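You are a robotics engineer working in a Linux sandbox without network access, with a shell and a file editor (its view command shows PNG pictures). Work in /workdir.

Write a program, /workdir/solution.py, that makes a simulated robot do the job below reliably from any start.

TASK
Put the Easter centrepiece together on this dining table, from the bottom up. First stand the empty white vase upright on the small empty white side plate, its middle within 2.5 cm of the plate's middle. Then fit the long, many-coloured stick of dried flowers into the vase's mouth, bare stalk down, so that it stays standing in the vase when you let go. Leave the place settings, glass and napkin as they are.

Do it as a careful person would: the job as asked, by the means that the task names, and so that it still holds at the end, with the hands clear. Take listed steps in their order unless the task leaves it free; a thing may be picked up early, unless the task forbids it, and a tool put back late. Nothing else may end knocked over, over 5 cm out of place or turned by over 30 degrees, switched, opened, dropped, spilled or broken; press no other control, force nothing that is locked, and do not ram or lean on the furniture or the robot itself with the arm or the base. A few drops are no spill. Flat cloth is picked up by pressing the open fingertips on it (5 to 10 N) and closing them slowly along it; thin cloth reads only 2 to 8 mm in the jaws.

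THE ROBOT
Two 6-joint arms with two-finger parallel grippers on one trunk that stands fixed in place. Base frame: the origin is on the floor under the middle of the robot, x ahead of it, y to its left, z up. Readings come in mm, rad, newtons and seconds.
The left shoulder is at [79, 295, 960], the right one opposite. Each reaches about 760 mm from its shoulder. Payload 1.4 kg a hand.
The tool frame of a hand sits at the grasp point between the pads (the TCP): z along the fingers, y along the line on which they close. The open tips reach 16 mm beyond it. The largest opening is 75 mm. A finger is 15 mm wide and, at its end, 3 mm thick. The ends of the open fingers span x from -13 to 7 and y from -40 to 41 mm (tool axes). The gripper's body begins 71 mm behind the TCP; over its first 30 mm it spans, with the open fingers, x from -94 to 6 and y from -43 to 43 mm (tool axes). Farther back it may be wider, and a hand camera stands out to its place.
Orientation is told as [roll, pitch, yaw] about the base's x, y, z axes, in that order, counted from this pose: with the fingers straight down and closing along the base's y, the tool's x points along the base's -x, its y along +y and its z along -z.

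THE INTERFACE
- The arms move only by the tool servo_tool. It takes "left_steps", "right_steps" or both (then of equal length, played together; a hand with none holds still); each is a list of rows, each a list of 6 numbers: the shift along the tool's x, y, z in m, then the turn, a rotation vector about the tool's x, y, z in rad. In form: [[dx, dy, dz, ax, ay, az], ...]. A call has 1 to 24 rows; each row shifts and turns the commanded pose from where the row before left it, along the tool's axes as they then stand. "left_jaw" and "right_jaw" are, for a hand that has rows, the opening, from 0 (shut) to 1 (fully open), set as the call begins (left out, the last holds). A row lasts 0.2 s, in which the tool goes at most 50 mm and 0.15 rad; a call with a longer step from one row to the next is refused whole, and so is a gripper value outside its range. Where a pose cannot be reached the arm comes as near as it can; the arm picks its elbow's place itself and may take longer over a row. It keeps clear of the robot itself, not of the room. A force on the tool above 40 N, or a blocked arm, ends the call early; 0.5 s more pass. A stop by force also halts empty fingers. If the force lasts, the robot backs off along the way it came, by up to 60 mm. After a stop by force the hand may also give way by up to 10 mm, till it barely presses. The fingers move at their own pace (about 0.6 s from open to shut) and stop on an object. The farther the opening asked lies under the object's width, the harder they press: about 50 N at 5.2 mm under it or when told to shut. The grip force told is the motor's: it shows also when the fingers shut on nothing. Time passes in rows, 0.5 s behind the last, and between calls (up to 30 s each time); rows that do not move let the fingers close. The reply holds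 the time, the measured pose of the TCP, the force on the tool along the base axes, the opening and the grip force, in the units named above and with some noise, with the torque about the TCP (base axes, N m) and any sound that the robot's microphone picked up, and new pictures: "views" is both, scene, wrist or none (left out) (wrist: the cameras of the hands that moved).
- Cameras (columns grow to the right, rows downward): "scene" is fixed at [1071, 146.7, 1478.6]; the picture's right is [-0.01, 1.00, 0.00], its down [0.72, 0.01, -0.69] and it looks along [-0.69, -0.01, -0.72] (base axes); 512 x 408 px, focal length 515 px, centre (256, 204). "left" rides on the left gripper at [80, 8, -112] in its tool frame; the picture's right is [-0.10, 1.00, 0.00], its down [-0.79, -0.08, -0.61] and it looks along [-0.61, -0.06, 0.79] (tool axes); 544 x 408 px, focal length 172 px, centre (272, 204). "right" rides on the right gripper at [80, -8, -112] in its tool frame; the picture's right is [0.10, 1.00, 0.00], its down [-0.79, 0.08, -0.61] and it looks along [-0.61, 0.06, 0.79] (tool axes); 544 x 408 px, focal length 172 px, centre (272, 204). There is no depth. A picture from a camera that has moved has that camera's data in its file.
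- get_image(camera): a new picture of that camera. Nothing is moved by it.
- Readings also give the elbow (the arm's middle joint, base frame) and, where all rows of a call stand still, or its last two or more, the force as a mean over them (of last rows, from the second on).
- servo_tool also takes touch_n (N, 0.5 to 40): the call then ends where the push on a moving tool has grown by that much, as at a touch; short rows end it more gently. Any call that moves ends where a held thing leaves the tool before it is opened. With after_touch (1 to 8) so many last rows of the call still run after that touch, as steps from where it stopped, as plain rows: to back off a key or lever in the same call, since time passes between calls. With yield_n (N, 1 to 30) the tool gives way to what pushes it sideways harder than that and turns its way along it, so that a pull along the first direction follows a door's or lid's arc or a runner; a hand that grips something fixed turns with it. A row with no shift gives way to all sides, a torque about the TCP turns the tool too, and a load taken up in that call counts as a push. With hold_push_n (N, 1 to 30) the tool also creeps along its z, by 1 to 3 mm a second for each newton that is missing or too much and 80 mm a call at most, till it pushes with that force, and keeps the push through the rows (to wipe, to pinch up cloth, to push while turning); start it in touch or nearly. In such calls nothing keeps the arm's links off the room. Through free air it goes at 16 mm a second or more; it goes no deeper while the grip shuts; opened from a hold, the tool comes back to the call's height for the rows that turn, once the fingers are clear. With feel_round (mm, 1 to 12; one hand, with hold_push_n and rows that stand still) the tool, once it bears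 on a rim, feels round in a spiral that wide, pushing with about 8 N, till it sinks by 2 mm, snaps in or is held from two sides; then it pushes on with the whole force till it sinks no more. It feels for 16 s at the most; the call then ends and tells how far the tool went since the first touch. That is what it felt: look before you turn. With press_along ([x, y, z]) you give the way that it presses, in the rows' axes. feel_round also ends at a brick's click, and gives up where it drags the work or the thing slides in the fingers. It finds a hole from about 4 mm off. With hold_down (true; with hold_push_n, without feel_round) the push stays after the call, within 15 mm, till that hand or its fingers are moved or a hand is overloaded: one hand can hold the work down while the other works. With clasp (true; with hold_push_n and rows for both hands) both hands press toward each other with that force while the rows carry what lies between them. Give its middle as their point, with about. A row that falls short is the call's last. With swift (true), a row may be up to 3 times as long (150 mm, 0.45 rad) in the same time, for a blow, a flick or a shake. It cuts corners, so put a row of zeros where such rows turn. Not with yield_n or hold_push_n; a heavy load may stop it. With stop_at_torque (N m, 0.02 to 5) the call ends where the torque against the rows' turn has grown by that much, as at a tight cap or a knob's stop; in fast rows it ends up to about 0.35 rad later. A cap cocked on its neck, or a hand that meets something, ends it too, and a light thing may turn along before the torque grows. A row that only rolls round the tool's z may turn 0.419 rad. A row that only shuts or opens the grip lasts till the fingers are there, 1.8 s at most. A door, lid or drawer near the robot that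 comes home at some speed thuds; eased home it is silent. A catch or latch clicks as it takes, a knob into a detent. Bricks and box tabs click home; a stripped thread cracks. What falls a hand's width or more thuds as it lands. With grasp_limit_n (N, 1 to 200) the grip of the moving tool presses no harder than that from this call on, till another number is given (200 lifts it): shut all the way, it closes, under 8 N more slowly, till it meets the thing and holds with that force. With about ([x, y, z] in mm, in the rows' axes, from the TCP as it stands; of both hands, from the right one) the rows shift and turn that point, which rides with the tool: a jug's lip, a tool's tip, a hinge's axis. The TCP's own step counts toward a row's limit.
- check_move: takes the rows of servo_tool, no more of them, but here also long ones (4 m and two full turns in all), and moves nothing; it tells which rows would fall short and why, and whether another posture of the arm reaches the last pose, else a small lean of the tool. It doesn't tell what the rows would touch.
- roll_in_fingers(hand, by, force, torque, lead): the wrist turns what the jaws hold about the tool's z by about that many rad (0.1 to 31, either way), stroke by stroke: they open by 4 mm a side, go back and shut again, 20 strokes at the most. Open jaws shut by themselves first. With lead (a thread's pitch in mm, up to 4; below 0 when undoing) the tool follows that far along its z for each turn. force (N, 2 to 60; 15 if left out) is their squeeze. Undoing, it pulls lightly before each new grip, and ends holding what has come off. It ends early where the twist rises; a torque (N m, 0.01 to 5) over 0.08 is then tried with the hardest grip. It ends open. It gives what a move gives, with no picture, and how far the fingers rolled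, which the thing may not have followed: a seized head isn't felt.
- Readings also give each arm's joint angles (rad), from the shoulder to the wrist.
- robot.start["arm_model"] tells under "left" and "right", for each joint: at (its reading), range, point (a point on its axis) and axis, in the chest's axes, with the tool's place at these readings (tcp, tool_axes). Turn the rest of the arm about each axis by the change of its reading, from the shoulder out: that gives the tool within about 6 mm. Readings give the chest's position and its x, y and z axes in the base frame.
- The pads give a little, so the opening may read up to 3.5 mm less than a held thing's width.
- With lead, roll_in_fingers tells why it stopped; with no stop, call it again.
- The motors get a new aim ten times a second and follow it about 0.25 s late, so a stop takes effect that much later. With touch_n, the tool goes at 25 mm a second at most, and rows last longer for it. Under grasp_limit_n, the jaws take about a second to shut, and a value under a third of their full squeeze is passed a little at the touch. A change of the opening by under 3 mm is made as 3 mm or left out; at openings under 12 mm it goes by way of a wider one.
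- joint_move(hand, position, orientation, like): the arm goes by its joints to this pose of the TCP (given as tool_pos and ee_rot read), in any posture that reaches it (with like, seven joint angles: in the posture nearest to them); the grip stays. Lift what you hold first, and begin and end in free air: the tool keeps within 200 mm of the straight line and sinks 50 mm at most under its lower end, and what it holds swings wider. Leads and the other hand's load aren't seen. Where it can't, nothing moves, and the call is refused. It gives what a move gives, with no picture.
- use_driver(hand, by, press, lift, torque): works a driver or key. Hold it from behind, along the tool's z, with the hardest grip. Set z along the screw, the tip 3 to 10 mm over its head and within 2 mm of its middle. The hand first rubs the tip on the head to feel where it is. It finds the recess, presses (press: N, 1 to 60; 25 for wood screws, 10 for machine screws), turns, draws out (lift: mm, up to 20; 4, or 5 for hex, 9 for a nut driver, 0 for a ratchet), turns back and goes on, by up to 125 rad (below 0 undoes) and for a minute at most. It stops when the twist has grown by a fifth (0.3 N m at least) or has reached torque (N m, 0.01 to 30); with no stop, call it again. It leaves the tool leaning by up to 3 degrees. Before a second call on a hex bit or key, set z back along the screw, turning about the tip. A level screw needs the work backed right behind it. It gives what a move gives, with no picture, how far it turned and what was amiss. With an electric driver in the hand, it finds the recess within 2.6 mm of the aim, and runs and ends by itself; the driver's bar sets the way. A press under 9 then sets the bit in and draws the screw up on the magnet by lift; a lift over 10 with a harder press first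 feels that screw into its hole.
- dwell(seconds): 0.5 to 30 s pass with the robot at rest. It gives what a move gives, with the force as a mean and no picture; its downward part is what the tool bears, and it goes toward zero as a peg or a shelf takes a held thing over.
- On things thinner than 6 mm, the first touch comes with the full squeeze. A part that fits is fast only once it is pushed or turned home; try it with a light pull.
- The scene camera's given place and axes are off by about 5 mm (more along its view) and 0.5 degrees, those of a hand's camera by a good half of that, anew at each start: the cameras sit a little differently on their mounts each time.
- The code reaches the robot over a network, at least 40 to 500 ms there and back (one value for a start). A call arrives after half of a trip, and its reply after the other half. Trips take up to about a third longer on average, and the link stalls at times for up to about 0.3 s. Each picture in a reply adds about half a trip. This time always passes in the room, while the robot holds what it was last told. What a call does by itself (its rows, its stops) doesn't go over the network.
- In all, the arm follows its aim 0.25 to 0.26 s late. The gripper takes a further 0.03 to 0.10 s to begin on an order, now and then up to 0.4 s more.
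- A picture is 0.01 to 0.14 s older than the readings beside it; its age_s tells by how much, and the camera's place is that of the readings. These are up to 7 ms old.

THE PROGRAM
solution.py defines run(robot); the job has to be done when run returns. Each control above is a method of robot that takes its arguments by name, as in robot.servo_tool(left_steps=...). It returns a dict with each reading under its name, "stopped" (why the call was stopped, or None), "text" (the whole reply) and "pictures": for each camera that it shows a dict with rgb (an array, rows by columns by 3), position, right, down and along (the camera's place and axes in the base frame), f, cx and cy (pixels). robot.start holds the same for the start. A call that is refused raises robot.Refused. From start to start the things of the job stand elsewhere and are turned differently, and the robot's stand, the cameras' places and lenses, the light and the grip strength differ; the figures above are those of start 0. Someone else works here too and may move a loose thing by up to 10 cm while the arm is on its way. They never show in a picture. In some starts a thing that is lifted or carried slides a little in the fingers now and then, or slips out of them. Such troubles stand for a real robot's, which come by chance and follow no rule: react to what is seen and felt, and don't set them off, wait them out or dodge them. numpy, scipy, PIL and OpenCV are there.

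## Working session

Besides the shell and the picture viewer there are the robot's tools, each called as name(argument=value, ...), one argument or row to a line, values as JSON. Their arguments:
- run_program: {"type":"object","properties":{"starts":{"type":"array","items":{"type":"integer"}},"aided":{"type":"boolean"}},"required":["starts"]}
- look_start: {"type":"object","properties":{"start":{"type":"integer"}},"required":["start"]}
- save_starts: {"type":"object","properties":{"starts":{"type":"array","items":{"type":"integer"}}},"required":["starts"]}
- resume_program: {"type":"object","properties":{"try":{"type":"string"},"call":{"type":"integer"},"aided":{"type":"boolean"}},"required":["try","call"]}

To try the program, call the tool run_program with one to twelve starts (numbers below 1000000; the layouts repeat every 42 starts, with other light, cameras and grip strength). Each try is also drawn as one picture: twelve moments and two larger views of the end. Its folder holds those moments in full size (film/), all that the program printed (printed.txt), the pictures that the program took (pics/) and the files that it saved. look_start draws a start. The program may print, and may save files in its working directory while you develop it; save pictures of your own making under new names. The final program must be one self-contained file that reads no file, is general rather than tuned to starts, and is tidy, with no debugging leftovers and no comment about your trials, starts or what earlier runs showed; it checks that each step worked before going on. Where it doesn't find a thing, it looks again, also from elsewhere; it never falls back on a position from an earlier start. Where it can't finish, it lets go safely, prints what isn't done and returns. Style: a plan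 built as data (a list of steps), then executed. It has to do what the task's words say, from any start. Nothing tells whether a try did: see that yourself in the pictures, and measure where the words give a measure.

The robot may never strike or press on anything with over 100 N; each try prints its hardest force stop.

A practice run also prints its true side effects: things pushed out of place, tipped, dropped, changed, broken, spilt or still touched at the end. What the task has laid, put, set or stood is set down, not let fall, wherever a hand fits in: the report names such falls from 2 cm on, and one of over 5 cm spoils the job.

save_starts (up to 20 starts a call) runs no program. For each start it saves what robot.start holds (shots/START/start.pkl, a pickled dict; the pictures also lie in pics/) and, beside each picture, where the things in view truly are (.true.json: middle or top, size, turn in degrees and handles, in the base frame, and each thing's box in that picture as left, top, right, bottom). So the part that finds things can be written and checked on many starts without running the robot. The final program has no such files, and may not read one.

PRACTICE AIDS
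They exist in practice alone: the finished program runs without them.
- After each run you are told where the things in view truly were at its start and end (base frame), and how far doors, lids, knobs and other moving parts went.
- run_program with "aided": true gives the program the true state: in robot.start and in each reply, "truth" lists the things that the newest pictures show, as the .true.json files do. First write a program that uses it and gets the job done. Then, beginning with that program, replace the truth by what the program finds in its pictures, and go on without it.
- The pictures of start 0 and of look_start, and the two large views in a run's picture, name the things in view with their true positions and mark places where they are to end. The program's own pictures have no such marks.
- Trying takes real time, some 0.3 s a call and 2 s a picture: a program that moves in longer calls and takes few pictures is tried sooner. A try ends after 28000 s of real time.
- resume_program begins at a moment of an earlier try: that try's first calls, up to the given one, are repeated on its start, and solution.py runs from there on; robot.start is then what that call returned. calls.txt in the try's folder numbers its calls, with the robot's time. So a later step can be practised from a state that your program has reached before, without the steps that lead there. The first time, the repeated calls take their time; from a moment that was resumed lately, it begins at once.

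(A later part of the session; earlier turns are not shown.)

```bash
cd /workdir && cat src/c_vision.py
```

```text
# -------------------------------------------------------------------- vision

EDGE_BINS = 12
UNSEEN = 0.25
# Colour name: hue range in degrees, least saturation, least brightness.
COLOURS = {"runner": (135, 195, 0.18, 10), "purple": (240, 300, 0.2, 25), "magenta": (320, 358, 0.42, 25),
           "leaf": (65, 120, 0.35, 15), "straw": (26, 56, 0.24, 55), "daffodil": (25, 56, 0.62, 45)}

Eye = namedtuple("Eye", "position axes")


def ramp(x, low, high):
    return np.clip((x - low) / (high - low), 0, 1)


def in_camera(eye, points):
    return (points - eye.position[:, None]) @ eye.axes.transpose(0, 2, 1)


class View:
    """A picture as colour maps and directed edges, with the camera that took it."""

    def __init__(self, camera, shot, joints=None):
        self.camera, self.joints = camera, joints
        self.told = self.eye = Eye(np.array([shot["position"]], float),
                                   np.array([[shot["right"], shot["down"], shot["along"]]], float))
        self.focal, self.centre = float(shot["f"]), np.array([shot["cx"], shot["cy"]], float) - 0.5
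        image = self.white_balanced(np.asarray(shot["rgb"], np.float32)[..., :3])
        self.height, self.width = image.shape[:2]
        hue, saturation, value = cv2.split(cv2.cvtColor(cv2.GaussianBlur(image, (0, 0), 0.8), cv2.COLOR_RGB2HSV))
        self.maps = {name: ramp(hue, low - 5, low + 5) * ramp(hue, high + 5, high - 5)
                     * ramp(saturation, least - 0.05, least + 0.05) * ramp(value, 0.8 * dim, 1.2 * dim)
                     for name, (low, high, least, dim) in COLOURS.items()}
        self.maps["pale"] = ramp(saturation, 0.28, 0.18) * ramp(value, 55, 80)
        self.maps["dark"] = ramp(value, 60, 35) * (1 - self.maps["runner"])
        robot = (value < 55) & (saturation * value < 9)
        self.hidden = cv2.dilate(cv2.morphologyEx(robot.astype(np.uint8), cv2.MORPH_OPEN, np.ones((7, 7))),
                                 np.ones((5, 5))) > 0
        self.edges = self.edge_distances(image.mean(2))
        self.blurred = {}

    @staticmethod
    def white_balanced(image):
        brightness, top = image.mean(2), image.max(2)
        greyish = (np.ptp(image, axis=2) < 0.3 * top) & (top < 250) & (top > 5)
        if greyish.sum() < 100:
            return image
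        white = np.median(image[greyish & (brightness >= np.percentile(brightness[greyish], 70))], axis=0)
        return image * (200 / white)

    def edge_distances(self, grey):
        """For each way that an edge can brighten: the distance to the nearest such edge of something pale."""
        smooth = cv2.GaussianBlur(grey, (0, 0), 0.9)
        dx, dy = (cv2.Sobel(smooth, cv2.CV_32F, *order) for order in ((1, 0), (0, 1)))
        edges = cv2.Canny((4 * dx).astype(np.int16), (4 * dy).astype(np.int16), 60, 130, L2gradient=True) > 0
        edges &= (cv2.dilate(self.maps["pale"], np.ones((5, 5))) > 0.5) & ~self.hidden
        way = np.arctan2(dy, dx)
        return np.array([cv2.distanceTransform((~(edges & (np.cos(way - a) > 0.9))).astype(np.uint8), cv2.DIST_L2, 5)
                         for a in np.arange(EDGE_BINS) * 2 * np.pi / EDGE_BINS])

    def project(self, eye, points):
        local = in_camera(eye, points)
        return self.centre + self.focal * local[..., :2] / np.maximum(local[..., 2:], 1e-3)

    def on_level(self, pixels, z):
        """Where the rays through these pixels meet a level plane."""
        (position,), (axes,) = self.eye
        rays = np.c_[(pixels - self.centre) / self.focal, np.ones(len(pixels))] @ axes
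        return position + rays * ((z - position[2]) / np.minimum(rays[:, 2:], -1e-3))

    def indices(self, pixels):
        column = np.clip(pixels[..., 0] + 0.5, 0, self.width - 1).astype(np.intp)
        row = np.clip(pixels[..., 1] + 0.5, 0, self.height - 1).astype(np.intp)
        return row, column, (column > 0) & (column < self.width - 1) & (row > 0) & (row < self.height - 1)

    def colour(self, name, pixels, blur):
        blur = max(0.5, round(2 * blur) / 2)
        if (name, blur) not in self.blurred:
            self.blurred[name, blur] = cv2.GaussianBlur(self.maps[name], (0, 0), blur)
        flat = np.clip(pixels, -50, 5000).reshape(len(pixels), -1, 2).astype(np.float32)
        return cv2.remap(self.blurred[name, blur], flat, None, cv2.INTER_LINEAR).reshape(pixels.shape[:-1])

    def trace(self, eye, line, blur, darker=0.0):
        """How well each piece of a line lies on an edge that is brighter on its left."""
        pixels = self.project(eye, line)
        step = np.diff(pixels, axis=1)
        row, column, inside = self.indices(pixels[:, 1:] - step / 2)
        way = np.rint(np.arctan2(-step[..., 0], step[..., 1]) * (EDGE_BINS / 2 / np.pi)).astype(np.intp)
        fit = 1 / (1 + (self.edges[way % EDGE_BINS, row, column] / blur) ** 2)
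        if darker:
            other = self.edges[(way + EDGE_BINS // 2) % EDGE_BINS, row, column]
            fit = np.maximum(fit, darker / (1 + (other / blur) ** 2))
        return np.where(inside & ~self.hidden[row, column], fit, UNSEEN)


def circle(centre, front, side, radius, angles):
    return centre[:, None] + radius * (np.cos(angles)[..., None] * front[:, None]
                                       + np.sin(angles)[..., None] * side[:, None])


def vase_fit(view, eye, vase, blur):
    """Rates upright or leaning vases by the two edges of the rim, the outline and the pale body."""
    foot, axis = np.broadcast_arrays(*vase, eye.position)[:2]
    to_eye = eye.position - foot
    level = to_eye - axis * dot(to_eye, axis)
    front = unit(level)
    side = np.cross(axis, front)
    mouth, whole = foot + VASE_HEIGHT * axis, np.linspace(0, 2 * np.pi, 29)
    half = np.arccos(np.clip(VASE_RADIUS / np.maximum(length(level), 1), 0, 1))[:, None]
    low, high = (circle(centre, front, side, radius, half * np.array([-1, 1]))
                 for centre, radius in ((foot, VASE_FOOT), (mouth, VASE_RADIUS)))
    flanks = low[:, :, None] + np.linspace(0.08, 0.97, 10)[:, None] * (high - low)[:, :, None]
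    base = circle(foot + 4 * axis, front, side, VASE_FOOT, 0.9 * half * np.linspace(-1, 1, 13))
    edges = np.concatenate([
        view.trace(eye, circle(mouth, front, side, VASE_RADIUS, whole), blur, 0.6),
        view.trace(eye, circle(mouth, front, side, VASE_BORE, -whole), blur),
        view.trace(eye, flanks[:, 0, ::-1], blur, 0.7),
        view.trace(eye, flanks[:, 1], blur, 0.7),
        view.trace(eye, base, blur, 0.7)], axis=1)
    body = np.concatenate([circle(foot + z * axis, front, side, VASE_RADIUS, 0.6 * half * np.linspace(-1, 1, 4))
                           for z in (20, 60, 100)], axis=1)
    return edges.mean(1) - 0.5 * view.colour("runner", view.project(eye, body), 1).mean(1)


def plate_fit(view, eye, centre, blur):
    """Rates side plates by their outline and their plain pale face."""
    centre = np.broadcast_arrays(centre, eye.position)[0] + PLATE_HEIGHT * UP
    front, side, whole = np.eye(3)[:1], np.eye(3)[1:2], np.linspace(0, 2 * np.pi, 49)
    outline = view.trace(eye, circle(centre, front, side, PLATE_RADIUS, whole), blur + 0.5)
    face, around = (view.project(eye, circle(centre, front, side, PLATE_RADIUS + gap, whole[::3])) for gap in (-12, 8))
    return (0.8 * outline.mean(1) - 0.5 * view.colour("runner", face, 1).mean(1)
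            + 0.2 * view.colour("runner", around, 1).mean(1))


def stick_fit(view, eye, stick, blur):
    """Rates sticks by each band's colour on them against that colour beside them; from the head's end, petals look dark."""
    tip, along = np.broadcast_arrays(*stick, eye.position)[:2]
    to_eye = eye.position - tip
    front = unit(to_eye - along * dot(to_eye, along))
    side = np.cross(along, front)
    end_on = 0.7 * ramp(dot(unit(to_eye - STICK_BALANCE * along), along), 0.5, 0.75)[..., None] * (along[:, 2:, None] > 0.5)
    total = weights = 0
    for name, start, end, radius in STICK_BANDS:
        count = int((end - start) / 7)
        places = start + (np.arange(count) + 0.5) * (end - start) / count
        across = np.array([[0.65, -0.75], [1, 0], [0.65, 0.75], [0, -1 - 5 / radius], [0, 1 + 5 / radius]]) * radius
        section = across[:, :1] * front[:, None] + across[:, 1:] * side[:, None]
        points = (tip[:, None] + places[:, None] * along[:, None])[:, :, None] + section[:, None]
        pixels = view.project(eye, points.reshape(len(tip), -1, 3)).reshape(len(tip), count, 5, 2)
        seen = view.colour(name, pixels, blur)
        if start and end_on.any():
            seen = np.maximum(seen, end_on * view.colour("dark", pixels, blur))
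        weight = 0.6 if name == "straw" else 1.0
        total = total + weight * (seen[..., :3].mean(2) - seen[..., 3:].mean(2)).sum(1)
        weights += weight * count
    return total / weights


def napkin_fit(view, eye, napkin, blur):
    """Rates standing napkins by the daffodils on their wings and the runner around their feet."""
    fold, inward = napkin.fold[:, None], heading(napkin.heading)[:, None]
    across = np.cross(UP, inward)
    wings = [NAPKIN_WING[0] * inward + sign * NAPKIN_WING[1] * across for sign in (-1, 1)]

    def mean(name, places):
        out, up = np.array(places).T[..., None]
        points = np.concatenate([fold + out * wing + up * NAPKIN_HEIGHT * UP for wing in wings], axis=1)
        return view.colour(name, view.project(eye, points), blur).mean(1)

    printed = [(a, b) for a in (0.2, 0.3, 0.4, 0.5, 0.6) for b in (0.12, 0.22, 0.32, 0.42, 0.52) if a + b < 0.86]
    border = [(a, b) for a in np.linspace(0.04, 0.85, 8) for b in (0.04, 0.92 - a)] + [(0.04, b) for b in (0.3, 0.6)]
    outside = [(a, b) for a in np.linspace(0, 1, 8) for b in (-0.07, 1.08 - a)]
    return (mean("daffodil", printed) - mean("daffodil", outside)
            - 0.7 * mean("runner", border) + 0.5 * mean("runner", outside))


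def blur_at(progress, coarse):
    return coarse ** (1 - progress)


def best_of(rate, seeds, spread, coarse=3.0, keep=3, apart=30.0):
    """Refines the most promising seeds that lie apart; gives (parameters, rating) pairs, best first."""
    values = np.concatenate([rate(seeds[k:k + 2000], coarse) for k in range(0, len(seeds), 2000)])
    found = []
    for _ in range(keep):
        seed = seeds[values.argmax()]
        found.append(maximise(lambda x, progress: rate(x, blur_at(progress, coarse)), seed, spread,
                              rounds=4 + len(spread)))
        values = np.where(length(seeds[:, :2] - seed[:2]) < apart, -np.inf, values)
        if not np.isfinite(values.max()):
            break
    return sorted(found, key=lambda f: -f[1])


def jointly(fit, views, thing, blur):
    return np.mean([fit(view, view.eye, thing, blur) for view in views], axis=0)


def spots(centre, reach, step):
    offsets = np.arange(-reach, reach + 1, step)
    points = np.stack(grid(offsets, offsets), -1)
    return centre[:2] + points[length(points) <= reach]


def tinted_pixels(view, name, count):
    pixels = np.argwhere(view.maps[name] > 0.6)[:, ::-1]
    return pixels[np.linspace(0, len(pixels) - 1, min(count, len(pixels))).astype(int)].astype(float)


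def locate_vase(views, centre, reach, level=TABLE):
    def vase(x):
        return Vase(vector(x[..., 0], x[..., 1], level), UP)
    x, rating = best_of(lambda x, blur: jointly(vase_fit, views, vase(x), blur),
                        spots(centre, reach, 6 if reach > 50 else 3), [4, 4])[0]
    return vase(x), rating


def locate_plate(views, centre, reach):
    def plate(x):
        return vector(x[..., 0], x[..., 1], TABLE)
    x, rating = best_of(lambda x, blur: jointly(plate_fit, views, plate(x), blur), spots(centre, reach, 7), [4, 4])[0]
    return plate(x), rating


def lying_stick(x):
    """From the place of its point of balance and its heading."""
    along = heading(x[..., 2])
    return Stick(vector(x[..., 0], x[..., 1], TABLE + STICK_RADIUS) - STICK_BALANCE * along, along)


def lying_seeds(view):
    seeds = [np.zeros((1, 3))]
    for name, start, end, _ in STICK_BANDS[1:4]:
        places = view.on_level(tinted_pixels(view, name, 25), TABLE + 1.5 * STICK_RADIUS)
        index, angle = grid(np.arange(len(places)), degrees(0, 354, 6))
        seeds.append(np.c_[(places[index] + (STICK_BALANCE - (start + end) / 2) * heading(angle))[:, :2], angle])
    return np.concatenate(seeds)


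def locate_lying_stick(views):
    x, rating = best_of(lambda x, blur: jointly(stick_fit, views, lying_stick(x), blur),
                        np.concatenate([lying_seeds(view) for view in views]), [6, 6, 0.05], keep=2, apart=15)[0]
    return lying_stick(x), rating


def locate_standing_stick(views, vase):
    def stick(x):
        return Stick(vase.foot + vector(x[..., 0], x[..., 1], VASE_FLOOR), unit(vector(x[..., 2], x[..., 3], 1)))
    azimuth, offset = grid(degrees(0, 355, 5), np.linspace(-38, 22, 9))
    way = heading(azimuth)[:, :2]
    seeds = np.c_[offset[:, None] * way, ((VASE_BORE - STICK_RADIUS - offset) / VASE_HEIGHT)[:, None] * way]
    x, rating = best_of(lambda x, blur: jointly(stick_fit, views, stick(x), blur), seeds, [5, 5, 0.04, 0.04], keep=2)[0]
    return stick(x), rating


def locate_held(views, fit, pose, held, spread):
    """Where a thing lies in the tool's frame, after it may have turned and slid in the fingers."""
    def moved(x):
        turned = spin(x[..., :3])
        return type(held)(turned @ held[0] + x[..., 3:], turned @ held[1])

    def score(x, progress):
        return jointly(fit, views, carried(pose, moved(x)), blur_at(progress, 5)) - 0.004 * ((x / spread) ** 2).sum(1)

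    x, rating = maximise(score, np.zeros(6), spread, rounds=12, samples=240)
    return moved(x), rating


def locate_napkin(views, centre, reach):
    """The standing napkin near a place, or None where the pictures leave it in doubt."""
    def napkin(x):
        return Napkin(vector(x[..., 0], x[..., 1], TABLE), x[..., 2])
    places = np.concatenate([view.on_level(tinted_pixels(view, "daffodil", 100), TABLE + 50) for view in views])
    places = places[length(places[:, :2] - centre[:2]) < reach]
    if not len(places):
        return None
    index, angle, sign = grid(np.arange(0, len(places), 1 + len(places) // 200), degrees(0, 345, 15), [-1, 1])
    wing = NAPKIN_WING[0] * heading(angle) + (sign * NAPKIN_WING[1])[:, None] * heading(angle + np.pi / 2)
    seeds = np.c_[(places[index] - 0.35 * wing)[:, :2], angle]
    (best, rating), *others = best_of(lambda x, blur: jointly(napkin_fit, views, napkin(x), blur + 0.5), seeds,
                                      [10, 10, 0.15], keep=8, apart=30)
    rivals = [value for x, value in others if length(x[:2] - best[:2]) > 30 or np.cos(x[2] - best[2]) < 0.9]
    locate_napkin.last = best, rating, rivals[:1]
    return napkin(best) if rating > 1.12 * max(rivals + [0.12]) else None


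def free_run(views, start, way):
    """How far the bare runner goes on from a point."""
    reach = np.arange(25.0, 300.0, 10.0)
    points = (start * [1, 1, 0] + TABLE * UP + reach[:, None] * way)[None]
    bare = np.max([view.colour("runner", view.project(view.eye, points), 1)[0] for view in views], axis=0) > 0.5
    return np.append(reach[~bare], reach[-1])[0] - reach[0]
```

```bash
cd /workdir && cat src/d_rig.py src/e_motion.py
```

```text
# --------------------------------------------------------------- calibration

CAMERAS = ("scene", "left", "right")
# A camera's errors: its arm's six joint readings, the arm's place, the turn and the shift of its mount.
JOINTS, ARM_SHIFT, MOUNT_TURN, MOUNT_SHIFT, ERRORS = slice(0, 6), slice(6, 9), slice(9, 12), slice(12, 15), 15
HAND_ERRORS = np.r_[np.radians([0.7, 1.5, 2.0, 3.5, 2.5, 3.0]), 6, 6, 5, 0.005, 0.005, 0.005, 1.5, 1, 1]
SCENE_ERRORS = np.r_[HAND_ERRORS[:9], 0.008, 0.008, 0.008, 4, 4, 8]
DRIFT = np.r_[np.radians([0.05, 0.1, 0.15, 0.2, 0.2, 0.2]), np.zeros(9)]

# What is known of a kind of thing: how to rate it, how numbers place it on the table, and its landmarks.
Kind = namedtuple("Kind", "fit placed numbers marks least")
KINDS = {
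    "vase": Kind(vase_fit, lambda x, vase: Vase(vector(x[..., 0], x[..., 1], vase.foot[2]), UP),
                 lambda vase: vase.foot[:2],
                 lambda vase: np.stack([vase.foot, vase.foot + VASE_HEIGHT * vase.axis], -2), 0.4),
    "plate": Kind(plate_fit, lambda x, plate: vector(x[..., 0], x[..., 1], TABLE), lambda plate: plate[:2],
                  lambda plate: (plate + PLATE_HEIGHT * UP)[..., None, :], 0.5),
    "stick": Kind(stick_fit, lambda x, stick: lying_stick(x),
                  lambda stick: np.r_[(stick.tip + STICK_BALANCE * stick.along)[:2], bearing(stick.along)],
                  lambda stick: np.stack([stick.tip + s * stick.along for s in (90, 280)], -2), 0.35)}
Sighting = namedtuple("Sighting", "view name marks rating")


def sight(view, name, thing):
    """Where a thing's landmarks lie before the camera, from this picture alone."""
    kind = KINDS[name]
    marks = kind.marks(thing)
    centre, (position,), (axes,) = marks.mean(0), *view.eye
    reach = length(centre - position)
    turned = swing(axes[2], unit(centre - position)) @ axes.T
    spread = np.array([0.02, 0.02, 0.02, 3 * reach / view.focal, 3 * reach / view.focal, 0.03 * reach])

    def eyes(x):
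        rotation = spin(x[:, :3])
        return Eye(centre + rotation @ (position - centre) + x[:, 3:] @ turned.T, axes @ rotation.transpose(0, 2, 1))

    def score(x, progress):
        return kind.fit(view, eyes(x), thing, blur_at(progress, 3)) - 0.004 * ((x / spread) ** 2).sum(1)

    x, rating = maximise(score, np.zeros(6), spread, rounds=12, samples=160)
    return Sighting(view, name, in_camera(eyes(x[None]), marks[None])[0], rating)


class Rig:
    """A running estimate of the errors in the joint readings and the cameras' mounts."""

    def __init__(self):
        self.errors = np.zeros(len(CAMERAS) * ERRORS)
        self.covariance = np.diag(np.r_[SCENE_ERRORS, HAND_ERRORS, HAND_ERRORS] ** 2)

    @staticmethod
    def part(camera):
        return np.arange(ERRORS) + ERRORS * CAMERAS.index(camera)

    def errors_of(self, camera):
        return self.errors[self.part(camera)]

    @staticmethod
    def eyes(view, errors):
        position, axes = view.told
        if view.camera in BASES:
            read = forward(BASES[view.camera], view.joints)
            true = forward(BASES[view.camera] + errors[:, ARM_SHIFT], view.joints + errors[:, JOINTS])
            change = true.rotation @ read.rotation.T
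            position, axes = true.position + change @ (position[0] - read.position), axes @ change.transpose(0, 2, 1)
        return Eye(position + (errors[:, None, MOUNT_SHIFT] @ axes)[:, 0], spin(errors[:, MOUNT_TURN]) @ axes)

    def place(self, views):
        for view in views:
            view.eye = self.eyes(view, self.errors_of(view.camera)[None])

    def align(self, view, things):
        """Moves a hand's camera, as far as its joints are in doubt, until it shows the things where they are."""
        part = self.part(view.camera)
        doubt = np.linalg.cholesky(self.covariance[np.ix_(part, part)])[:, JOINTS]

        def eyes(z):
            return self.eyes(view, self.errors[part] + z @ doubt.T)

        def score(z, progress):
            eye, blur = eyes(z), blur_at(progress, 8)
            return sum(KINDS[name].fit(view, eye, thing, blur) for name, thing in things.items()) - 0.01 * dot(z, z)[:, 0]

        view.eye = eyes(maximise(score, np.zeros(6), np.full(6, 1.3), rounds=16, samples=400)[0][None])

    def learn(self, sightings, things):
        """Takes in what was seen at one moment; gives the things as all its pictures together place them."""
        names = sorted({s.name for s in sightings})
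        numbers = [KINDS[name].numbers(things[name]) for name in names]
        count = self.errors.size
        ends = count + np.cumsum([len(n) for n in numbers])
        drift = np.diag(np.tile(DRIFT, len(CAMERAS)) ** 2)
        known = np.pad(np.linalg.inv(self.covariance + drift), (0, ends[-1] - count)) + 1e-6 * np.eye(ends[-1])

        def placed(x, name):
            k = names.index(name)
            return KINDS[name].placed(x[..., ends[k] - len(numbers[k]):ends[k]], things[name])

        def misses(x, s):
            local = in_camera(self.eyes(s.view, x[:, self.part(s.view.camera)]), KINDS[s.name].marks(placed(x, s.name)))
            ray, reach = unit(s.marks), length(s.marks)[:, None]
            deep = dot(local - s.marks, ray)
            return ((local - s.marks - deep * ray) / np.hypot(0.7 * reach / s.view.focal, 1)
                    + deep * ray / (0.025 * reach)).reshape(len(x), -1)

        x = before = np.concatenate([self.errors, *numbers])
        for tolerance in (30, 15, 8, 4, 3, 3):
            information, pull = known.copy(), known @ (before - x)
            for s in sightings:
                miss = misses(x + np.vstack([0 * x, 1e-4 * np.eye(len(x))]), s)
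                slope, trust = (miss[1:] - miss[0]) / 1e-4, 1 / (1 + (miss[0] @ miss[0]) / tolerance ** 2)
                information, pull = information + trust * slope @ slope.T, pull - trust * slope @ miss[0]
            x = x + np.linalg.solve(information, pull)
        self.errors, self.covariance = x[:count], np.linalg.inv(information)[:count, :count]
        self.last = [(s.view.camera[0] + s.name[0], round(s.rating, 2), np.round(misses(x[None], s)[0], 1).tolist()) for s in sightings]
        return {name: placed(x, name) for name in names}


# -------------------------------------------------------------------- motion

FULL_OPENING = 75.0
JOINT_FRICTION = np.radians([0.18, 0.7, 0.42, 0.55, 0.3, 0.3])
JOINT_STIFFNESS = np.array([80.0, 80.0, 40.0, 10.0, 10.0, 10.0])
FAST, STEADY, SLOW = 35, 18, 8  # mm a row
STILL = [0.0] * 6


class Arm:
    """One arm, moved by its true joint angles.

    The commands lead these by the joints' friction, by the sag under a load
    and by a trim that the readings give.
    """

    def __init__(self, robot, side, rig):
        self.robot, self.side, self.rig = robot, side, rig
        self.reply, self.opening = robot.start, FULL_OPENING
        self.weight, self.load_point, self.lead = 0.0, np.zeros(3), np.zeros(6)
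        self.command, self.aim, self.trim = self.read_pose(), self.read_joints(), np.zeros(6)
        self.trail = []
        self.lens = View(side, robot.start["pictures"][side])
        self.mount = Eye((self.lens.eye.position[0] - self.command.position) @ self.command.rotation,
                         self.lens.eye.axes[0] @ self.command.rotation)

    def read(self, name):
        return self.reply[f"{self.side}_{name}"]

    def read_pose(self):
        return Pose(np.array(self.read("tool_pos"), float),
                    Rotation.from_euler("xyz", self.read("ee_rot")).as_matrix() @ FINGERS_DOWN)

    def read_joints(self):
        return inverse(BASES[self.side], self.read_pose())

    @property
    def base(self):
        return BASES[self.side] + self.rig.errors_of(self.side)[ARM_SHIFT]

    @property
    def misreading(self):
        return self.rig.errors_of(self.side)[JOINTS]

    @property
    def joints(self):
        return self.read_joints() + self.misreading

    @property
    def pose(self):
        return forward(self.base, self.joints)

    def margin(self, joints):
        """How far these angles are from the limits, both as they truly are and as they would be read."""
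        return np.minimum(joint_margin(joints), joint_margin(joints - self.misreading))

    def solve(self, pose):
        return inverse(self.base, pose)

    def sag(self, joints):
        pose = forward(self.base, joints + np.vstack([np.zeros(6), 1e-3 * np.eye(6)]))
        heights = (pose.position + pose.rotation @ self.load_point)[:, 2]
        return self.weight * (heights[1:] - heights[0]) / JOINT_STIFFNESS

    def rows_to(self, aim, pace):
        self.lead = np.clip(self.lead + 2 * (aim - self.aim), -JOINT_FRICTION, JOINT_FRICTION)
        self.trim, self.aim = np.where(self.trim * (aim - self.aim) < 0, 0, self.trim), aim
        goal = forward(BASES[self.side], within_limits(aim + self.lead + self.trim + self.sag(aim)))
        shift, twist = goal.position - self.command.position, rotvec_of(self.command.rotation.T @ goal.rotation)
        count = int(np.ceil(max(length(shift) / pace, 250 * length(twist) / pace, 1e-6)))
        rows = [[*map(float, (self.command.rotation @ spin(twist * k / count)).T @ shift / count / 1000),
                 *map(float, twist / count)] for k in range(count)]
        self.command = goal
        return rows

    def send(self, rows, **options):
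        for k in range(0, len(rows), 24):
            self.reply = self.robot.servo_tool(**{f"{self.side}_steps": rows[k:k + 24]}, **options,
                                               **{f"{self.side}_jaw": self.opening / FULL_OPENING})
            if self.reply["stopped"]:
                self.command, self.aim, self.trim = self.read_pose(), self.read_joints(), np.zeros(6)
                raise Setback(self.reply["stopped"])

    def follow(self, path, pace=FAST):
        aims = [joints - self.misreading for joints in path]
        self.trail += aims
        self.send([row for aim in aims for row in self.rows_to(aim, pace)])

    def line(self, goal):
        """Joint angles along the straight way from the present aim to a pose."""
        start = forward(self.base, self.aim + self.misreading)
        shift, twist = goal.position - start.position, rotvec_of(goal.rotation @ start.rotation.T)
        t = np.linspace(0, 1, 2 + int(max(length(shift), 250 * length(twist)) / 7.5))[1:, None]
        return self.solve(Pose(start.position + t * shift, spin(t * twist) @ start.rotation))

    def move(self, goal, pace=STEADY):
        path = self.line(goal)
        if length(forward(self.base, within_limits(path[-1])).position - goal.position) > 8:
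            raise Setback("the pose is out of reach")
        self.follow(path[::-1][::pace // SLOW][::-1], pace)

    def move_towards(self, goal):
        """Goes as far along the straight way as the joints allow."""
        path = self.line(goal)
        self.follow(path[np.minimum.accumulate(self.margin(path)) >= min(0, self.margin(self.joints))][1::2], STEADY)

    def miss(self):
        """From where the tool should be to where it is."""
        return self.read_pose().position - forward(BASES[self.side], self.aim).position

    def settle(self):
        """Trims the commands until the tool is where it should be."""
        for _ in range(2):
            if length(self.miss()) < 3:
                break
            self.trim = np.clip(self.trim + self.aim - self.read_joints(), -0.05, 0.05)
            self.send(self.rows_to(self.aim, SLOW))

    def bear(self, weight, point):
        """Takes up or gives off a load without moving the aim."""
        self.weight, self.load_point, self.trim = weight, point, np.zeros(6)
        self.send(self.rows_to(self.aim, SLOW))

    def set_jaws(self, opening, force=200):
        self.opening = opening
        self.send([STILL] * 8, grasp_limit_n=force)
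```

```bash
cd /workdir && cat src/f_planning.py
```

```text
# ------------------------------------------------------------------ planning

ROOMY, TIGHT = 45.0, 12.0
PLINTH_FRONT, PLINTH_TOP = 155.0, 880.0
MAST = [0, 0, 50, 0, 2000, 0]
# Balls that cover the hand, in the tool frame: x, y, z, radius. A finger's y counts from its pad.
FINGER_BALLS = np.array([[0, 2, 8, 8], [-8, 5, -14, 13], [-14, 10, -40, 20], [-65, 13, -55, 26]])
BODY_BALLS = np.array([[-12, -25, -75, 21], [-12, 25, -75, 21], [-75, -25, -75, 22], [-75, 25, -75, 22],
                       [-44, 0, -110, 30], [-44, 0, -150, 30], [-44, 0, -185, 32], [-95, 0, -170, 40],
                       [25, 0, -125, 8], [55, 0, -125, 8], [87, 0, -123, 18]])
# Balls on the upper arm, the forearm and the wrist: link, share of its length, radius.
LINK_BALLS = ((0, 0.4, 50), (0, 0.7, 50), (1, 0, 55), (1, 0.25, 55), (1, 0.5, 50), (1, 0.75, 45), (2, 0, 42), (2, 1, 38))
# Balls along a thing's axis: distance from its foot or tip, radius.
AXIS_BALLS = {Vase: np.array([[50, 52], [85, 53], [110, 53]]),
              Stick: np.array([[s, 5 if s < 110 else STICK_RADIUS] for s in np.linspace(5, 345, 15)])}

HOVER, NEAR, WITHDRAW = 95.0, 40.0, 90.0
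VASE_CARRY, PINCH_OPENING = 42.0, 45.0
STICK_LIFT, STICK_OPENING = 160.0, 52.0
# The stick's way into the vase: its lean, its tip's offset towards the lean, its tip's height over the foot.
INSERTION = ((np.radians(12), -5, 160), (np.radians(18), -18, 70), (np.radians(27), -33, VASE_FLOOR + 2))


def with_radius(centres, radius):
    return np.concatenate([centres, np.broadcast_to(radius, centres.shape[:-1])[..., None]], -1)


def in_base(pose, points):
    return pose.position[..., None, :] + points @ np.swapaxes(pose.rotation, -1, -2)


def thing_balls(thing):
    (origin, axis), (places, radii) = thing, AXIS_BALLS[type(thing)].T
    return with_radius(origin[..., None, :] + places[:, None] * axis[..., None, :], radii)


def arm_balls(base, joints, opening):
    """The balls of the fingers, and those of the rest of the arm."""
    places, pose = skeleton(base, joints)
    fingers = np.vstack([(FINGER_BALLS + [0, opening / 2, 0, 0]) * [1, sign, 1, 1] for sign in (-1, 1)])
    links = np.stack([with_radius(places[k] + share * (places[k + 1] - places[k]), radius)
                      for k, share, radius in LINK_BALLS], -2)
    fingers, body = (with_radius(in_base(pose, balls[:, :3]), balls[:, 3]) for balls in (fingers, BODY_BALLS))
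    return fingers, np.concatenate([body, links], -2)


def columns_of(thing):
    """A thing as upright columns: x, y, radius, bottom, top, rounding."""
    if isinstance(thing, Vase):
        return [[*(thing.foot + VASE_HEIGHT * thing.axis)[:2], VASE_RADIUS, 0, thing.foot[2] + VASE_HEIGHT, 0]]
    if isinstance(thing, Stick):
        return ball_columns(thing_balls(thing))
    if isinstance(thing, Napkin):
        inward = heading(thing.heading)
        wings = [NAPKIN_WING[0] * inward + sign * NAPKIN_WING[1] * np.cross(UP, inward) for sign in (-1, 1)]
        return ([[*(thing.fold + t * wing)[:2], 4, 0, TABLE + (1 - t) * NAPKIN_HEIGHT, 0]
                 for wing in wings for t in np.linspace(0, 0.9, 6)]
                + [[*(thing.fold + GLASS_OFFSET * inward)[:2], GLASS_RADIUS, 0, TABLE + GLASS_HEIGHT, 0]])
    return [[*thing[:2], PLATE_RADIUS, 0, TABLE + PLATE_HEIGHT, 0]]


def ball_columns(balls):
    return [[x, y, 0, z, z, radius] for x, y, z, radius in balls]


class Room:
    """One arm among the things, the other arm and the robot's own stand. Gaps are in mm."""

    def __init__(self, arm, other, things):
        self.arm = arm
        self.columns = np.array([MAST, *ball_columns(np.vstack(arm_balls(other.base, other.joints, 0)) + [0, 0, 0, 20]),
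                                 *(column for thing in things for column in columns_of(thing))], np.float32)

    def gap(self, balls, floor):
        x, y, z, radius = np.moveaxis(balls.astype(np.float32), -1, 0)
        gap = np.minimum(z - floor, np.hypot(np.maximum(x - PLINTH_FRONT, 0), np.maximum(z - PLINTH_TOP, 0)))
        for cx, cy, size, bottom, top, rounding in self.columns:
            out, off = np.sqrt((x - cx) ** 2 + (y - cy) ** 2) - size, np.maximum(z - top, bottom - z)
            gap = np.minimum(gap, np.sqrt(np.maximum(out, 0) ** 2 + np.maximum(off, 0) ** 2)
                             + np.minimum(np.maximum(out, off), 0) - rounding)
        return (gap - radius).min(-1)

    def arm_gap(self, joints, opening, held=None, floors=(SETTINGS_TOP, SETTINGS_TOP)):
        """The least gap around the arm and what it holds; nearness to a joint's limit counts as a small gap."""
        gap = np.minimum(600 * self.arm.margin(joints), 3 * ROOMY)
        fingers, rest = arm_balls(self.arm.base, joints[gap > -ROOMY], opening)
        gaps = [gap[gap > -ROOMY], self.gap(fingers, floors[0]), self.gap(rest, floors[1])]
        if held is not None:
            balls = thing_balls(held)
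            centres = in_base(forward(self.arm.base, joints[gap > -ROOMY]), balls[:, :3])
            gaps.append(self.gap(with_radius(centres, balls[:, 3]), floors[0]))
        gap[gap > -ROOMY] = np.min(gaps, axis=0)
        return gap

    def pose_gap(self, poses, opening):
        """The least gap over several poses of a hand that may come down to the table."""
        return np.min([self.arm_gap(self.arm.solve(pose), opening, floors=(0, TABLE + 20)) for pose in poses], axis=0)


def raised(pose, height):
    return Pose(pose.position + height * UP, pose.rotation)


def hovering(pose):
    """Over a pose, and drawn back the more the fingers tilt."""
    return Pose(pose.position + HOVER * UP - 40 * pose.rotation[..., 2] * [1, 1, 0], pose.rotation)


def approach_poses(pose):
    return [hovering(pose), raised(pose, NEAR), pose]


def withdrawn(pose):
    return Pose(pose.position - WITHDRAW * pose.rotation[..., 2], pose.rotation)


def pick(arrays, index):
    return type(arrays)(*(a[index] for a in arrays))


def hand_pose(held, point, attitude):
    """The tool's pose that has a held thing's foot or tip at this point and its axis along the attitude's z."""
    origin, axis = held
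    side = unit(np.array([0.0, 1.0, 0.0]) - axis * axis[..., 1:2])
    rotation = attitude @ np.stack([np.cross(side, axis), side, axis], -2)
    return Pose(point - apply(rotation, origin), rotation)


def clear_path(start, goal, spread, gaps):
    """The straight way between two sets of numbers, bent as little as keeps it clear."""
    t, spread = np.linspace(0, 1, 21)[:, None], np.tile(spread, 2)

    def paths(x):
        once, twice = np.split(x[:, None], 2, axis=-1)
        return start + t * (goal - start) + np.sin(np.pi * t) * once + np.sin(2 * np.pi * t) * twice

    def score(x, _):
        return -(np.maximum(ROOMY - gaps(paths(x)), 0) ** 2).mean(1) - 3 * ((x / spread) ** 2).sum(1)

    for scale, samples in ((1, 96), (2.5, 400)):
        path = paths(maximise(score, 0 * spread, scale * spread, rounds=9, samples=samples)[0][None])
        gap = gaps(path)[0]
        if gap.min() > min(2 * TIGHT, gap[0] - 3, gap[-1] - 3):
            return path[0, 1:]
    raise Setback("no clear way")


def plan_route(room, goal, opening, held=None):
    path = clear_path(room.arm.joints, goal, np.array([0.15, 0.2, 0.25, 0.25, 0.25, 0.25]),
                      lambda joints: room.arm_gap(joints, opening, held))
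    return path[::-1][::int(np.clip(1.4 / np.abs(path - path[-1]).max(), 1, 20))][::-1]


def plan_post(room, targets, scene, shunned):
    """Joint angles at which a hand's camera sees the targets and the arm hinders neither work nor the scene camera."""
    arm = room.arm
    sights = unit(scene - targets)

    def score(joints, _=None):
        pose = forward(arm.base, joints)
        eye = Eye(pose.position + pose.rotation @ arm.mount.position, arm.mount.axes @ pose.rotation.transpose(0, 2, 1))
        u, v = np.moveaxis(arm.lens.project(eye, targets[None]) / [arm.lens.width, arm.lens.height], -1, 0)
        seen = ramp(np.min([u, 1 - u, v, 0.43 - v], axis=0), -0.15, 0.04).mean(1)
        balls = np.concatenate(arm_balls(arm.base, joints, 0), -2)[..., None, :]
        offsets, radius = balls[..., :3] - targets, balls[..., 3]
        hindrance = [(length(offsets[..., :2]) - radius).min((1, 2)) - 230,
                     (np.sign(arm.base[1]) * balls[..., 1] - radius).min((1, 2)) - 220,
                     (length(offsets - sights * dot(offsets, sights)) - radius).min((1, 2)) - 50,
                     2 * (room.arm_gap(joints, FULL_OPENING) - 90), eye.position[:, 2] - 1030,
                     *(length(eye.position - place) - 150 for place in shunned)]
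        return (300 * seen - 0.15 * length(eye.position[:, None] - targets).mean(1) + np.minimum(hindrance, 0).sum(0)
                - 4 * length(joints - arm.joints))

    seeds = np.random.default_rng(0).uniform([-1.3, -1.2, 0.6, -1.3, -1.3, -1.5], [1.3, 0.8, 2.6, 1.3, 1.3, 1.5], (3000, 6))
    values = score(seeds)
    joints, best = max((maximise(score, seeds[k], np.full(6, 0.15), rounds=8, samples=120)
                        for k in np.argsort(-values)[:3]), key=lambda found: found[1])
    return joints if best > score(arm.joints[None])[0] + 15 else None


# The vase is pinched by its wall, at the side, with the fingers tilted as much as the reach needs.

def rim_pinches(side, tilt):
    """The vase in the tool's frame, for a pinch on this side with this tilt."""
    depth = np.interp(tilt, np.radians([30, 45, 58, 66]), [20, 17, 12, 9])
    ahead = (7 / np.cos(tilt) + depth * np.tan(tilt) - 13) / 2
    to_tool = FINGERS_DOWN @ turn(1, tilt)
    return Vase(apply(to_tool, -vector(ahead, side * (VASE_RADIUS + VASE_BORE) / 2, VASE_HEIGHT - depth)), to_tool @ UP)


def best_yaws(room, held, foot):
    """For each hold of the vase: the best heading for the hand with the vase at this place, and its merit."""
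    swivel = degrees(-90, 90, 7.5)
    yaws = bearing(foot - room.arm.base) + swivel
    pose = hand_pose(Vase(held.foot[:, None], held.axis[:, None]), foot, turn(2, yaws))
    gaps = room.pose_gap(approach_poses(pose), PINCH_OPENING)
    merits = np.where(gaps > TIGHT, np.minimum(gaps, ROOMY) - 8 * swivel ** 2, -np.inf)
    return yaws[merits.argmax(1)], merits.max(1)


def plan_pinch(room, vase, spot):
    """Merit, hold and the hand's heading for taking the vase to a spot."""
    side, tilt = grid([-1, 1], degrees(27, 69, 3))
    held = rim_pinches(side, tilt)
    (yaws, taking), (_, leaving) = best_yaws(room, held, vase.foot), best_yaws(room, held, spot)
    merits = taking + leaving - 80 * (tilt - np.radians(42)) ** 2
    return merits.max(), pick(held, merits.argmax()), yaws[merits.argmax()]


def plan_carry(room, held, foot, yaw):
    """The way of the upright vase from where it hangs to this place and heading."""
    arm = room.arm
    start = np.r_[in_base(arm.pose, held.foot[None])[0], bearing(arm.pose.rotation[:, 1]) - np.pi / 2]
    start[3] = yaw + (start[3] - yaw + np.pi) % (2 * np.pi) - np.pi

    def joints(x):
        return arm.solve(hand_pose(held, x[..., :3], turn(2, x[..., 3])))

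    def gaps(x):
        pose = forward(arm.base, joints(x))
        balls = thing_balls(Vase(x[..., :3], np.broadcast_to(UP, pose.position.shape)))
        return np.minimum(room.arm_gap(joints(x), 0), room.gap(balls, TABLE) + 15)

    return joints(clear_path(start, np.r_[foot, yaw], np.array([20, 20, 8, 0.25]), gaps))


# The stick is taken across, from above, with the fingertips just over the table.

StickGrip = namedtuple("StickGrip", "held spin place")


def stick_grips(places):
    """Grips at these distances from the tip, with the hand either way round, leaning and rolled."""
    place, way, lean, roll = grid(places, [-1, 1], degrees(-20, 30, 10), degrees(-20, 20, 10))
    along = vector(way * np.cos(lean), 0, -np.sin(lean))
    below = 16 * np.cos(lean) + 6.5 * np.abs(np.sin(lean)) + STICK_OPENING / 2 * np.abs(np.sin(roll)) + 1.5 - STICK_RADIUS
    held = Stick(vector(0, 0, below / np.cos(lean)) - place[:, None] * along, along)
    return StickGrip(held, roll + np.pi * (way > 0), place), 25 * np.abs(roll) + 10 * np.abs(lean - 0.2)


def grip_at(grips, k):
    return StickGrip(pick(grips.held, k), grips.spin[k], grips.place[k])


def grip_pose(grip, stick):
    lean = np.arccos(stick.along[2])
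    return hand_pose(grip.held, stick.tip, turn(2, bearing(stick.along)) @ turn(1, lean) @ turn(2, grip.spin))


def insertion_poses(held, vase, azimuth, twist):
    return [hand_pose(held, vase.foot + offset * heading(azimuth) + height * UP,
                      turn(2, azimuth) @ turn(1, lean) @ turn(2, twist)) for lean, offset, height in INSERTION]


def plan_insertion(room, held, vase, joints):
    """Merit, the way that the stick will lean and the hand's twist about it, near the given joint angles."""
    azimuth, twist = grid(degrees(0, 345, 15), degrees(0, 345, 15))
    poses = insertion_poses(held, vase, azimuth, twist)
    gaps = room.pose_gap([*poses, withdrawn(poses[-1])], FULL_OPENING)
    merits = np.where(gaps > TIGHT, np.minimum(gaps, ROOMY) - 6 * length(room.arm.solve(poses[0]) - joints), -np.inf)
    return merits.max(), azimuth[merits.argmax()], twist[merits.argmax()]


def plan_stick_pick(room, stick, vase, farthest):
    """Merit and grip for lifting the stick and standing it in the vase."""
    grips, awkward = stick_grips([s for s in (196, 226, 257, 289) if s < farthest])
    pose = grip_pose(grips, stick)
    gaps = room.pose_gap([*approach_poses(pose), raised(pose, STICK_LIFT)], STICK_OPENING)
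    merits = np.where(gaps > 1.5 * TIGHT, np.minimum(gaps, ROOMY) - awkward - 0.15 * np.abs(grips.place - STICK_BALANCE), -np.inf)
    best = -np.inf, None
    for k in np.argsort(-merits)[:min(8, np.isfinite(merits).sum())]:
        grip = grip_at(grips, k)
        lifted = room.arm.solve(raised(grip_pose(grip, stick), STICK_LIFT))
        best = max(best, (merits[k] + plan_insertion(room, grip.held, vase, lifted)[0], grip), key=lambda plan: plan[0])
    return best


def slid(stick, distance):
    return Stick(stick.tip - distance * stick.along, stick.along)


def plan_stick_drag(room, stick, distance):
    """Merit, grip and length of the best stroke that draws the stick along itself, at most by this distance."""
    grips, awkward = stick_grips([25, 50, 75, 100, 135, 165, 196, 226, 257, 289])
    gaps, best = np.inf, (-np.inf, None, 0)
    for stroke in np.linspace(0, distance, 1 + int(abs(distance) / 20)):
        gaps = np.minimum(gaps, room.pose_gap(approach_poses(grip_pose(grips, slid(stick, stroke))), STICK_OPENING))
        merits = np.where(gaps > 1.5 * TIGHT, abs(stroke) + np.minimum(gaps, ROOMY) - awkward, -np.inf)
        if stroke:
            best = max(best, (merits.max(), grip_at(grips, merits.argmax()), stroke), key=lambda plan: plan[0])
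    return best
```

```bash
cd /workdir && cat src/g_job.py
```

```text
# ------------------------------------------------------------------- the job

WORK_CENTRE, WORK_REACH, MOVED_REACH = np.array([550.0, 80.0]), 420, 130
ON_PLATE = 14.0
STICK_SQUEEZE = 4
VASE_SLIDE = np.array([0.03, 0.08, 0.03, 3, 2, 3])
STICK_SLIDE = np.array([0.02, 0.12, 0.02, 6, 2, 4])
ATTEMPTS = 16


class Job:
    """What is known of the table, and the steps that work on it."""

    def __init__(self, robot):
        self.robot, self.rig = robot, Rig()
        self.arms = {side: Arm(robot, side, self.rig) for side in BASES}
        self.things, self.seen, self.views, self.overviews = {}, set(), [], []
        self.calibrated, self.shunned = {"scene"}, []
        self.arm = self.holding = self.held = self.grip = self.pose_for = None
        self.yaw = self.azimuth = self.twist = self.stroke = 0.0

    # Looking

    def take_pictures(self):
        reply = self.robot.servo_tool(left_steps=[STILL], right_steps=[STILL], views="both")
        for arm in self.arms.values():
            arm.reply = reply
        self.views = [View(camera, shot, self.arms[camera].read_joints() if camera in self.arms else None)
                      for camera, shot in reply["pictures"].items()]
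        self.rig.place(self.views)

    def search_area(self, name):
        if name not in self.seen:
            return WORK_CENTRE, WORK_REACH
        return KINDS[name].numbers(self.things[name])[:2], MOVED_REACH

    def locate(self, views):
        """Finds what is not in a hand; gives each thing with its rating."""
        found = {"plate": locate_plate(views, *self.search_area("plate"))}
        if self.holding != "vase":
            vase, rating = found["vase"] = locate_vase(views, *self.search_area("vase"))
            if length(vase.foot - found["plate"][0]) < VASE_RADIUS:
                found["vase"] = locate_vase(views, vase.foot, 12, TABLE + PLATE_WELL)
        if self.holding != "stick":
            found["stick"] = locate_lying_stick(views)
            if "vase" in found:
                found["stick"] = max(found["stick"], locate_standing_stick(views, found["vase"][0]), key=lambda f: f[1])
        return found

    def look(self):
        """Updates the things and the calibration from new pictures."""
        self.take_pictures()
        found = self.locate([view for view in self.views if view.camera in self.calibrated])
        seen = {name: thing for name, (thing, rating) in found.items() if rating > 0.6 * KINDS[name].least}
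        marks = {name: thing for name, thing in seen.items() if name != "stick" or thing.along[2] == 0}
        for view in self.views:
            if marks and view.camera in self.arms:
                self.rig.align(view, marks)
        sightings = [sight(view, name, thing) for view in self.views for name, thing in marks.items()]
        sightings = [s for s in sightings if s.rating > KINDS[s.name].least]
        if sightings:
            seen.update(self.rig.learn(sightings, marks))
            self.calibrated.update(s.view.camera for s in sightings)
        self.rig.place(self.views)
        self.things.update(seen)
        self.seen = set(seen)
        self.ratings = {name: round(rating, 2) for name, (_, rating) in found.items()}

    def room(self, arm, without=None):
        other = next(other for other in self.arms.values() if other is not arm)
        return Room(arm, other, [thing for name, thing in self.things.items() if name not in (without, self.holding)])

    def find_napkin(self):
        """The napkin stands in the hands' way; it is looked for until two looks together leave no doubt."""
        if "plate" in self.things and (len(self.overviews) < 6 or "napkin" not in self.things):
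            self.overviews = self.overviews[-6:] + self.views
            self.rig.place(self.overviews)
            napkin = locate_napkin(self.overviews, self.things["plate"], 300)
            if napkin:
                self.things["napkin"] = napkin

    def take_posts(self):
        """Takes both hands clear of the work, to where their cameras see it; tells whether one moved."""
        targets = np.vstack([np.atleast_2d(KINDS[name].marks(thing) if name in KINDS else thing.fold + 80 * UP)
                             for name, thing in self.things.items()] or [vector(*WORK_CENTRE, TABLE)])
        scene, moved = np.array(self.robot.start["pictures"]["scene"]["position"], float), False
        for arm in sorted(self.arms.values(), key=lambda arm: arm is not self.arm):
            room = self.room(arm)
            post = plan_post(room, targets, scene, self.shunned)
            if post is not None:
                arm.opening, moved = FULL_OPENING, True
                arm.follow(plan_route(room, post, FULL_OPENING))
        return moved

    def survey(self):
        """Finds all things with the hands clear of them, from other places if need be."""
        if not self.shunned:
            self.look()
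            self.find_napkin()
        if self.take_posts() or self.shunned:
            self.look()
            self.find_napkin()
        self.arm, missing = None, sorted(set(KINDS) - self.seen | {"napkin"} - set(self.things))
        if missing:
            self.shunned = self.shunned[-2:] + [view.eye.position[0] for view in self.views if view.camera in self.arms]
            raise Setback("not in sight: " + ", ".join(missing))
        self.shunned = []

    def vase_is_on_plate(self):
        return length((self.things["vase"].foot - self.things["plate"])[:2]) < ON_PLATE

    def stick_is_in_vase(self):
        return self.things["stick"].along[2] > 0.7

    # Moves that both things need

    def approach(self, name, opening):
        """Brings the open fingers around a thing, looking twice on the way down."""
        arm = self.arm
        arm.opening, planned = opening, self.pose_for(self.things[name])
        arm.follow(plan_route(self.room(arm), arm.solve(hovering(planned)), opening))
        for height in (NEAR, 0):
            self.look()
            pose = self.pose_for(self.things[name])
            if name not in self.seen or length(pose.position - planned.position) > 20:
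                raise Setback(f"the {name} is no longer where it was")
            if not height:
                arm.move(raised(pose, 0.7 * NEAR), SLOW)
            arm.move(raised(pose, height), STEADY if height else SLOW)
        arm.settle()
        if length(arm.miss()) > 9:
            raise Setback(f"the fingers did not get around the {name}")

    def close_on(self, name, force, widths):
        self.arm.set_jaws(0, force)
        if not widths[0] < self.arm.read("width") < widths[1]:
            raise Setback(f"the fingers missed the {name}")
        self.holding, self.arm.trail = name, [self.arm.aim]

    def check_hold(self, fit, spread):
        """Looks at the room and at how the thing sits in the fingers."""
        self.look()
        self.held, rating = locate_held(self.views, fit, self.arm.pose, self.held, spread)
        self.ratings["held"] = round(rating, 2)
        if self.arm.read("width") < 2.5:
            self.holding = None
            raise Setback("the fingers are empty")

    def release(self, opening, thing):
        if self.arm.weight:
            self.arm.bear(0, self.arm.load_point)
        self.arm.set_jaws(opening)
        self.things[self.holding], self.holding = thing, None

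    def back_out(self):
        """After a setback: puts back what is held and lifts the hand clear."""
        arm = self.arm
        self.seen = set()
        if arm is None:
            return
        if self.holding and arm.read("width") > 2.5:
            arm.follow([aim + arm.misreading for aim in arm.trail[::-1]], STEADY)
        self.holding = None
        arm.bear(0, arm.load_point)
        if arm.opening == 0:
            arm.set_jaws(PINCH_OPENING)
        if arm.pose.position[2] < TABLE + NAPKIN_HEIGHT + NEAR:
            arm.move_towards(raised(arm.pose, NEAR))
            arm.move_towards(hovering(raised(arm.pose, -NEAR)))

    # The vase

    def spot(self):
        return self.things["plate"] + PLATE_WELL * UP

    def reach_for_vase(self):
        (merit, self.held, self.yaw), self.arm = max(
            ((plan_pinch(self.room(arm, "vase"), self.things["vase"], self.spot()), arm) for arm in self.arms.values()),
            key=lambda plan: plan[0][0])
        if not np.isfinite(merit):
            raise Setback("no hand can take the vase to the plate")
        self.pose_for = lambda vase: hand_pose(self.held, vase.foot, turn(2, self.yaw))
        self.approach("vase", PINCH_OPENING)

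    def lift_vase(self):
        arm, pose = self.arm, self.pose_for(self.things["vase"])
        self.close_on("vase", 200, (3, 18))
        arm.bear(VASE_WEIGHT, self.held.foot + 0.45 * VASE_HEIGHT * self.held.axis)
        arm.move(raised(pose, VASE_CARRY), SLOW)

    def carry_vase(self):
        arm = self.arm
        for _ in range(4):
            room, spot = self.room(arm), self.spot()
            (self.yaw,), (merit,) = best_yaws(room, Vase(self.held.foot[None], self.held.axis[None]), spot)
            if not np.isfinite(merit):
                raise Setback("the vase cannot be stood on the plate in this hold")
            arm.follow(plan_carry(room, self.held, spot + (VASE_CARRY - PLATE_WELL) * UP, self.yaw), STEADY)
            arm.settle()
            self.check_hold(vase_fit, VASE_SLIDE)
            if "plate" in self.seen and length((carried(arm.pose, self.held).foot - self.spot())[:2]) < 25:
                return
        raise Setback("the vase did not get over the plate")

    def set_vase_down(self):
        arm, vase = self.arm, Vase(self.spot(), UP)
        pose = self.pose_for(vase)
        arm.move(raised(pose, 20), SLOW)
        arm.settle()
        arm.move(raised(pose, -3), SLOW)
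        self.release(PINCH_OPENING, vase)
        for waypoint in approach_poses(pose)[1::-1]:
            arm.move(waypoint)

    # The stick

    def take_stick(self):
        self.held = self.grip.held
        self.pose_for = lambda stick: grip_pose(self.grip, stick)
        self.approach("stick", STICK_OPENING)
        self.close_on("stick", STICK_SQUEEZE, (4, 40))

    def best_pick(self, stick):
        return max(((plan_stick_pick(self.room(arm, "stick"), stick, self.things["vase"], 300), arm)
                    for arm in self.arms.values()), key=lambda plan: plan[0][0])

    def draw_stick_free(self):
        """Where no grip will do, draws the stick along itself to where one does."""
        while not np.isfinite(self.best_pick(self.things["stick"])[0][0]):
            stick = self.things["stick"]
            runs = (free_run(self.views, stick.tip, -stick.along),
                    -free_run(self.views, stick.tip + STICK_LENGTH * stick.along, stick.along))
            goals = [distance for run in runs for distance in np.sign(run) * np.arange(60, abs(run), 30)
                     if np.isfinite(self.best_pick(slid(stick, distance - 20 * np.sign(run)))[0][0])]
            if not goals:
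                raise Setback("the stick lies where no hand can take it")
            (merit, self.grip, stroke), self.arm = max(
                ((plan_stick_drag(self.room(arm, "stick"), stick, min(goals, key=abs)), arm)
                 for arm in self.arms.values()), key=lambda plan: plan[0][0])
            if not np.isfinite(merit):
                raise Setback("the stick lies where no hand can draw it out")
            self.take_stick()
            drawn = slid(self.things["stick"], stroke)
            self.arm.move(raised(self.pose_for(self.things["stick"]), 3), SLOW)
            self.arm.move(raised(self.pose_for(drawn), 3), SLOW)
            self.arm.move(self.pose_for(drawn), SLOW)
            self.release(STICK_OPENING, drawn)
            for waypoint in approach_poses(self.pose_for(drawn))[1::-1]:
                self.arm.move(waypoint)
            self.look()
            if "stick" not in self.seen or length(self.things["stick"].tip - drawn.tip) > abs(stroke) / 2:
                raise Setback("the stick did not follow the hand")

    def lift_stick(self):
        (_, self.grip), self.arm = self.best_pick(self.things["stick"])
        self.take_stick()
        pose = self.pose_for(self.things["stick"])
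        self.arm.move(raised(pose, NEAR), SLOW)
        self.arm.move(raised(pose, STICK_LIFT))
        self.check_hold(stick_fit, STICK_SLIDE)

    def raise_stick_over_vase(self):
        arm = self.arm
        for _ in range(4):
            room, vase = self.room(arm), self.things["vase"]
            merit, self.azimuth, self.twist = plan_insertion(room, self.held, vase, arm.joints)
            if not np.isfinite(merit) or not self.vase_is_on_plate():
                raise Setback("the stick cannot be stood in the vase")
            over = insertion_poses(self.held, vase, self.azimuth, self.twist)[0]
            arm.follow(plan_route(room, arm.solve(over), 0, self.held), STEADY)
            self.check_hold(stick_fit, STICK_SLIDE)
            over = insertion_poses(self.held, self.things["vase"], self.azimuth, self.twist)[0]
            if "vase" in self.seen and length(over.position - arm.pose.position) < 30:
                return
        raise Setback("the stick did not get over the vase")

    def stand_stick_in_vase(self):
        arm = self.arm
        poses = insertion_poses(self.held, self.things["vase"], self.azimuth, self.twist)
        for pose in poses:
            arm.move(pose, SLOW)
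        self.release(FULL_OPENING, carried(poses[-1], self.held))
        arm.move(withdrawn(poses[-1]), SLOW)


Goal = namedtuple("Goal", "wording reached steps")
PLAN = [
    Goal("stand the vase on the side plate", Job.vase_is_on_plate,
         [Job.reach_for_vase, Job.lift_vase, Job.carry_vase, Job.set_vase_down]),
    Goal("stand the flower stick in the vase", Job.stick_is_in_vase,
         [Job.draw_stick_free, Job.lift_stick, Job.raise_stick_over_vase, Job.stand_stick_in_vase]),
]


def run(robot):
    job, pending, upset = Job(robot), PLAN, False
    for attempt in range(ATTEMPTS + 1):
        try:
            if upset:
                job.back_out()
            upset = False
            job.survey()
            pending = [goal for goal in PLAN if not goal.reached(job)]
            if not pending or attempt == ATTEMPTS:
                break
            for step in pending[0].steps:
                step(job)
        except (Setback, robot.Refused) as setback:
            print("Setback:", setback)
            upset = True
    for goal in pending:
        print("Not done:", goal.wording)
```

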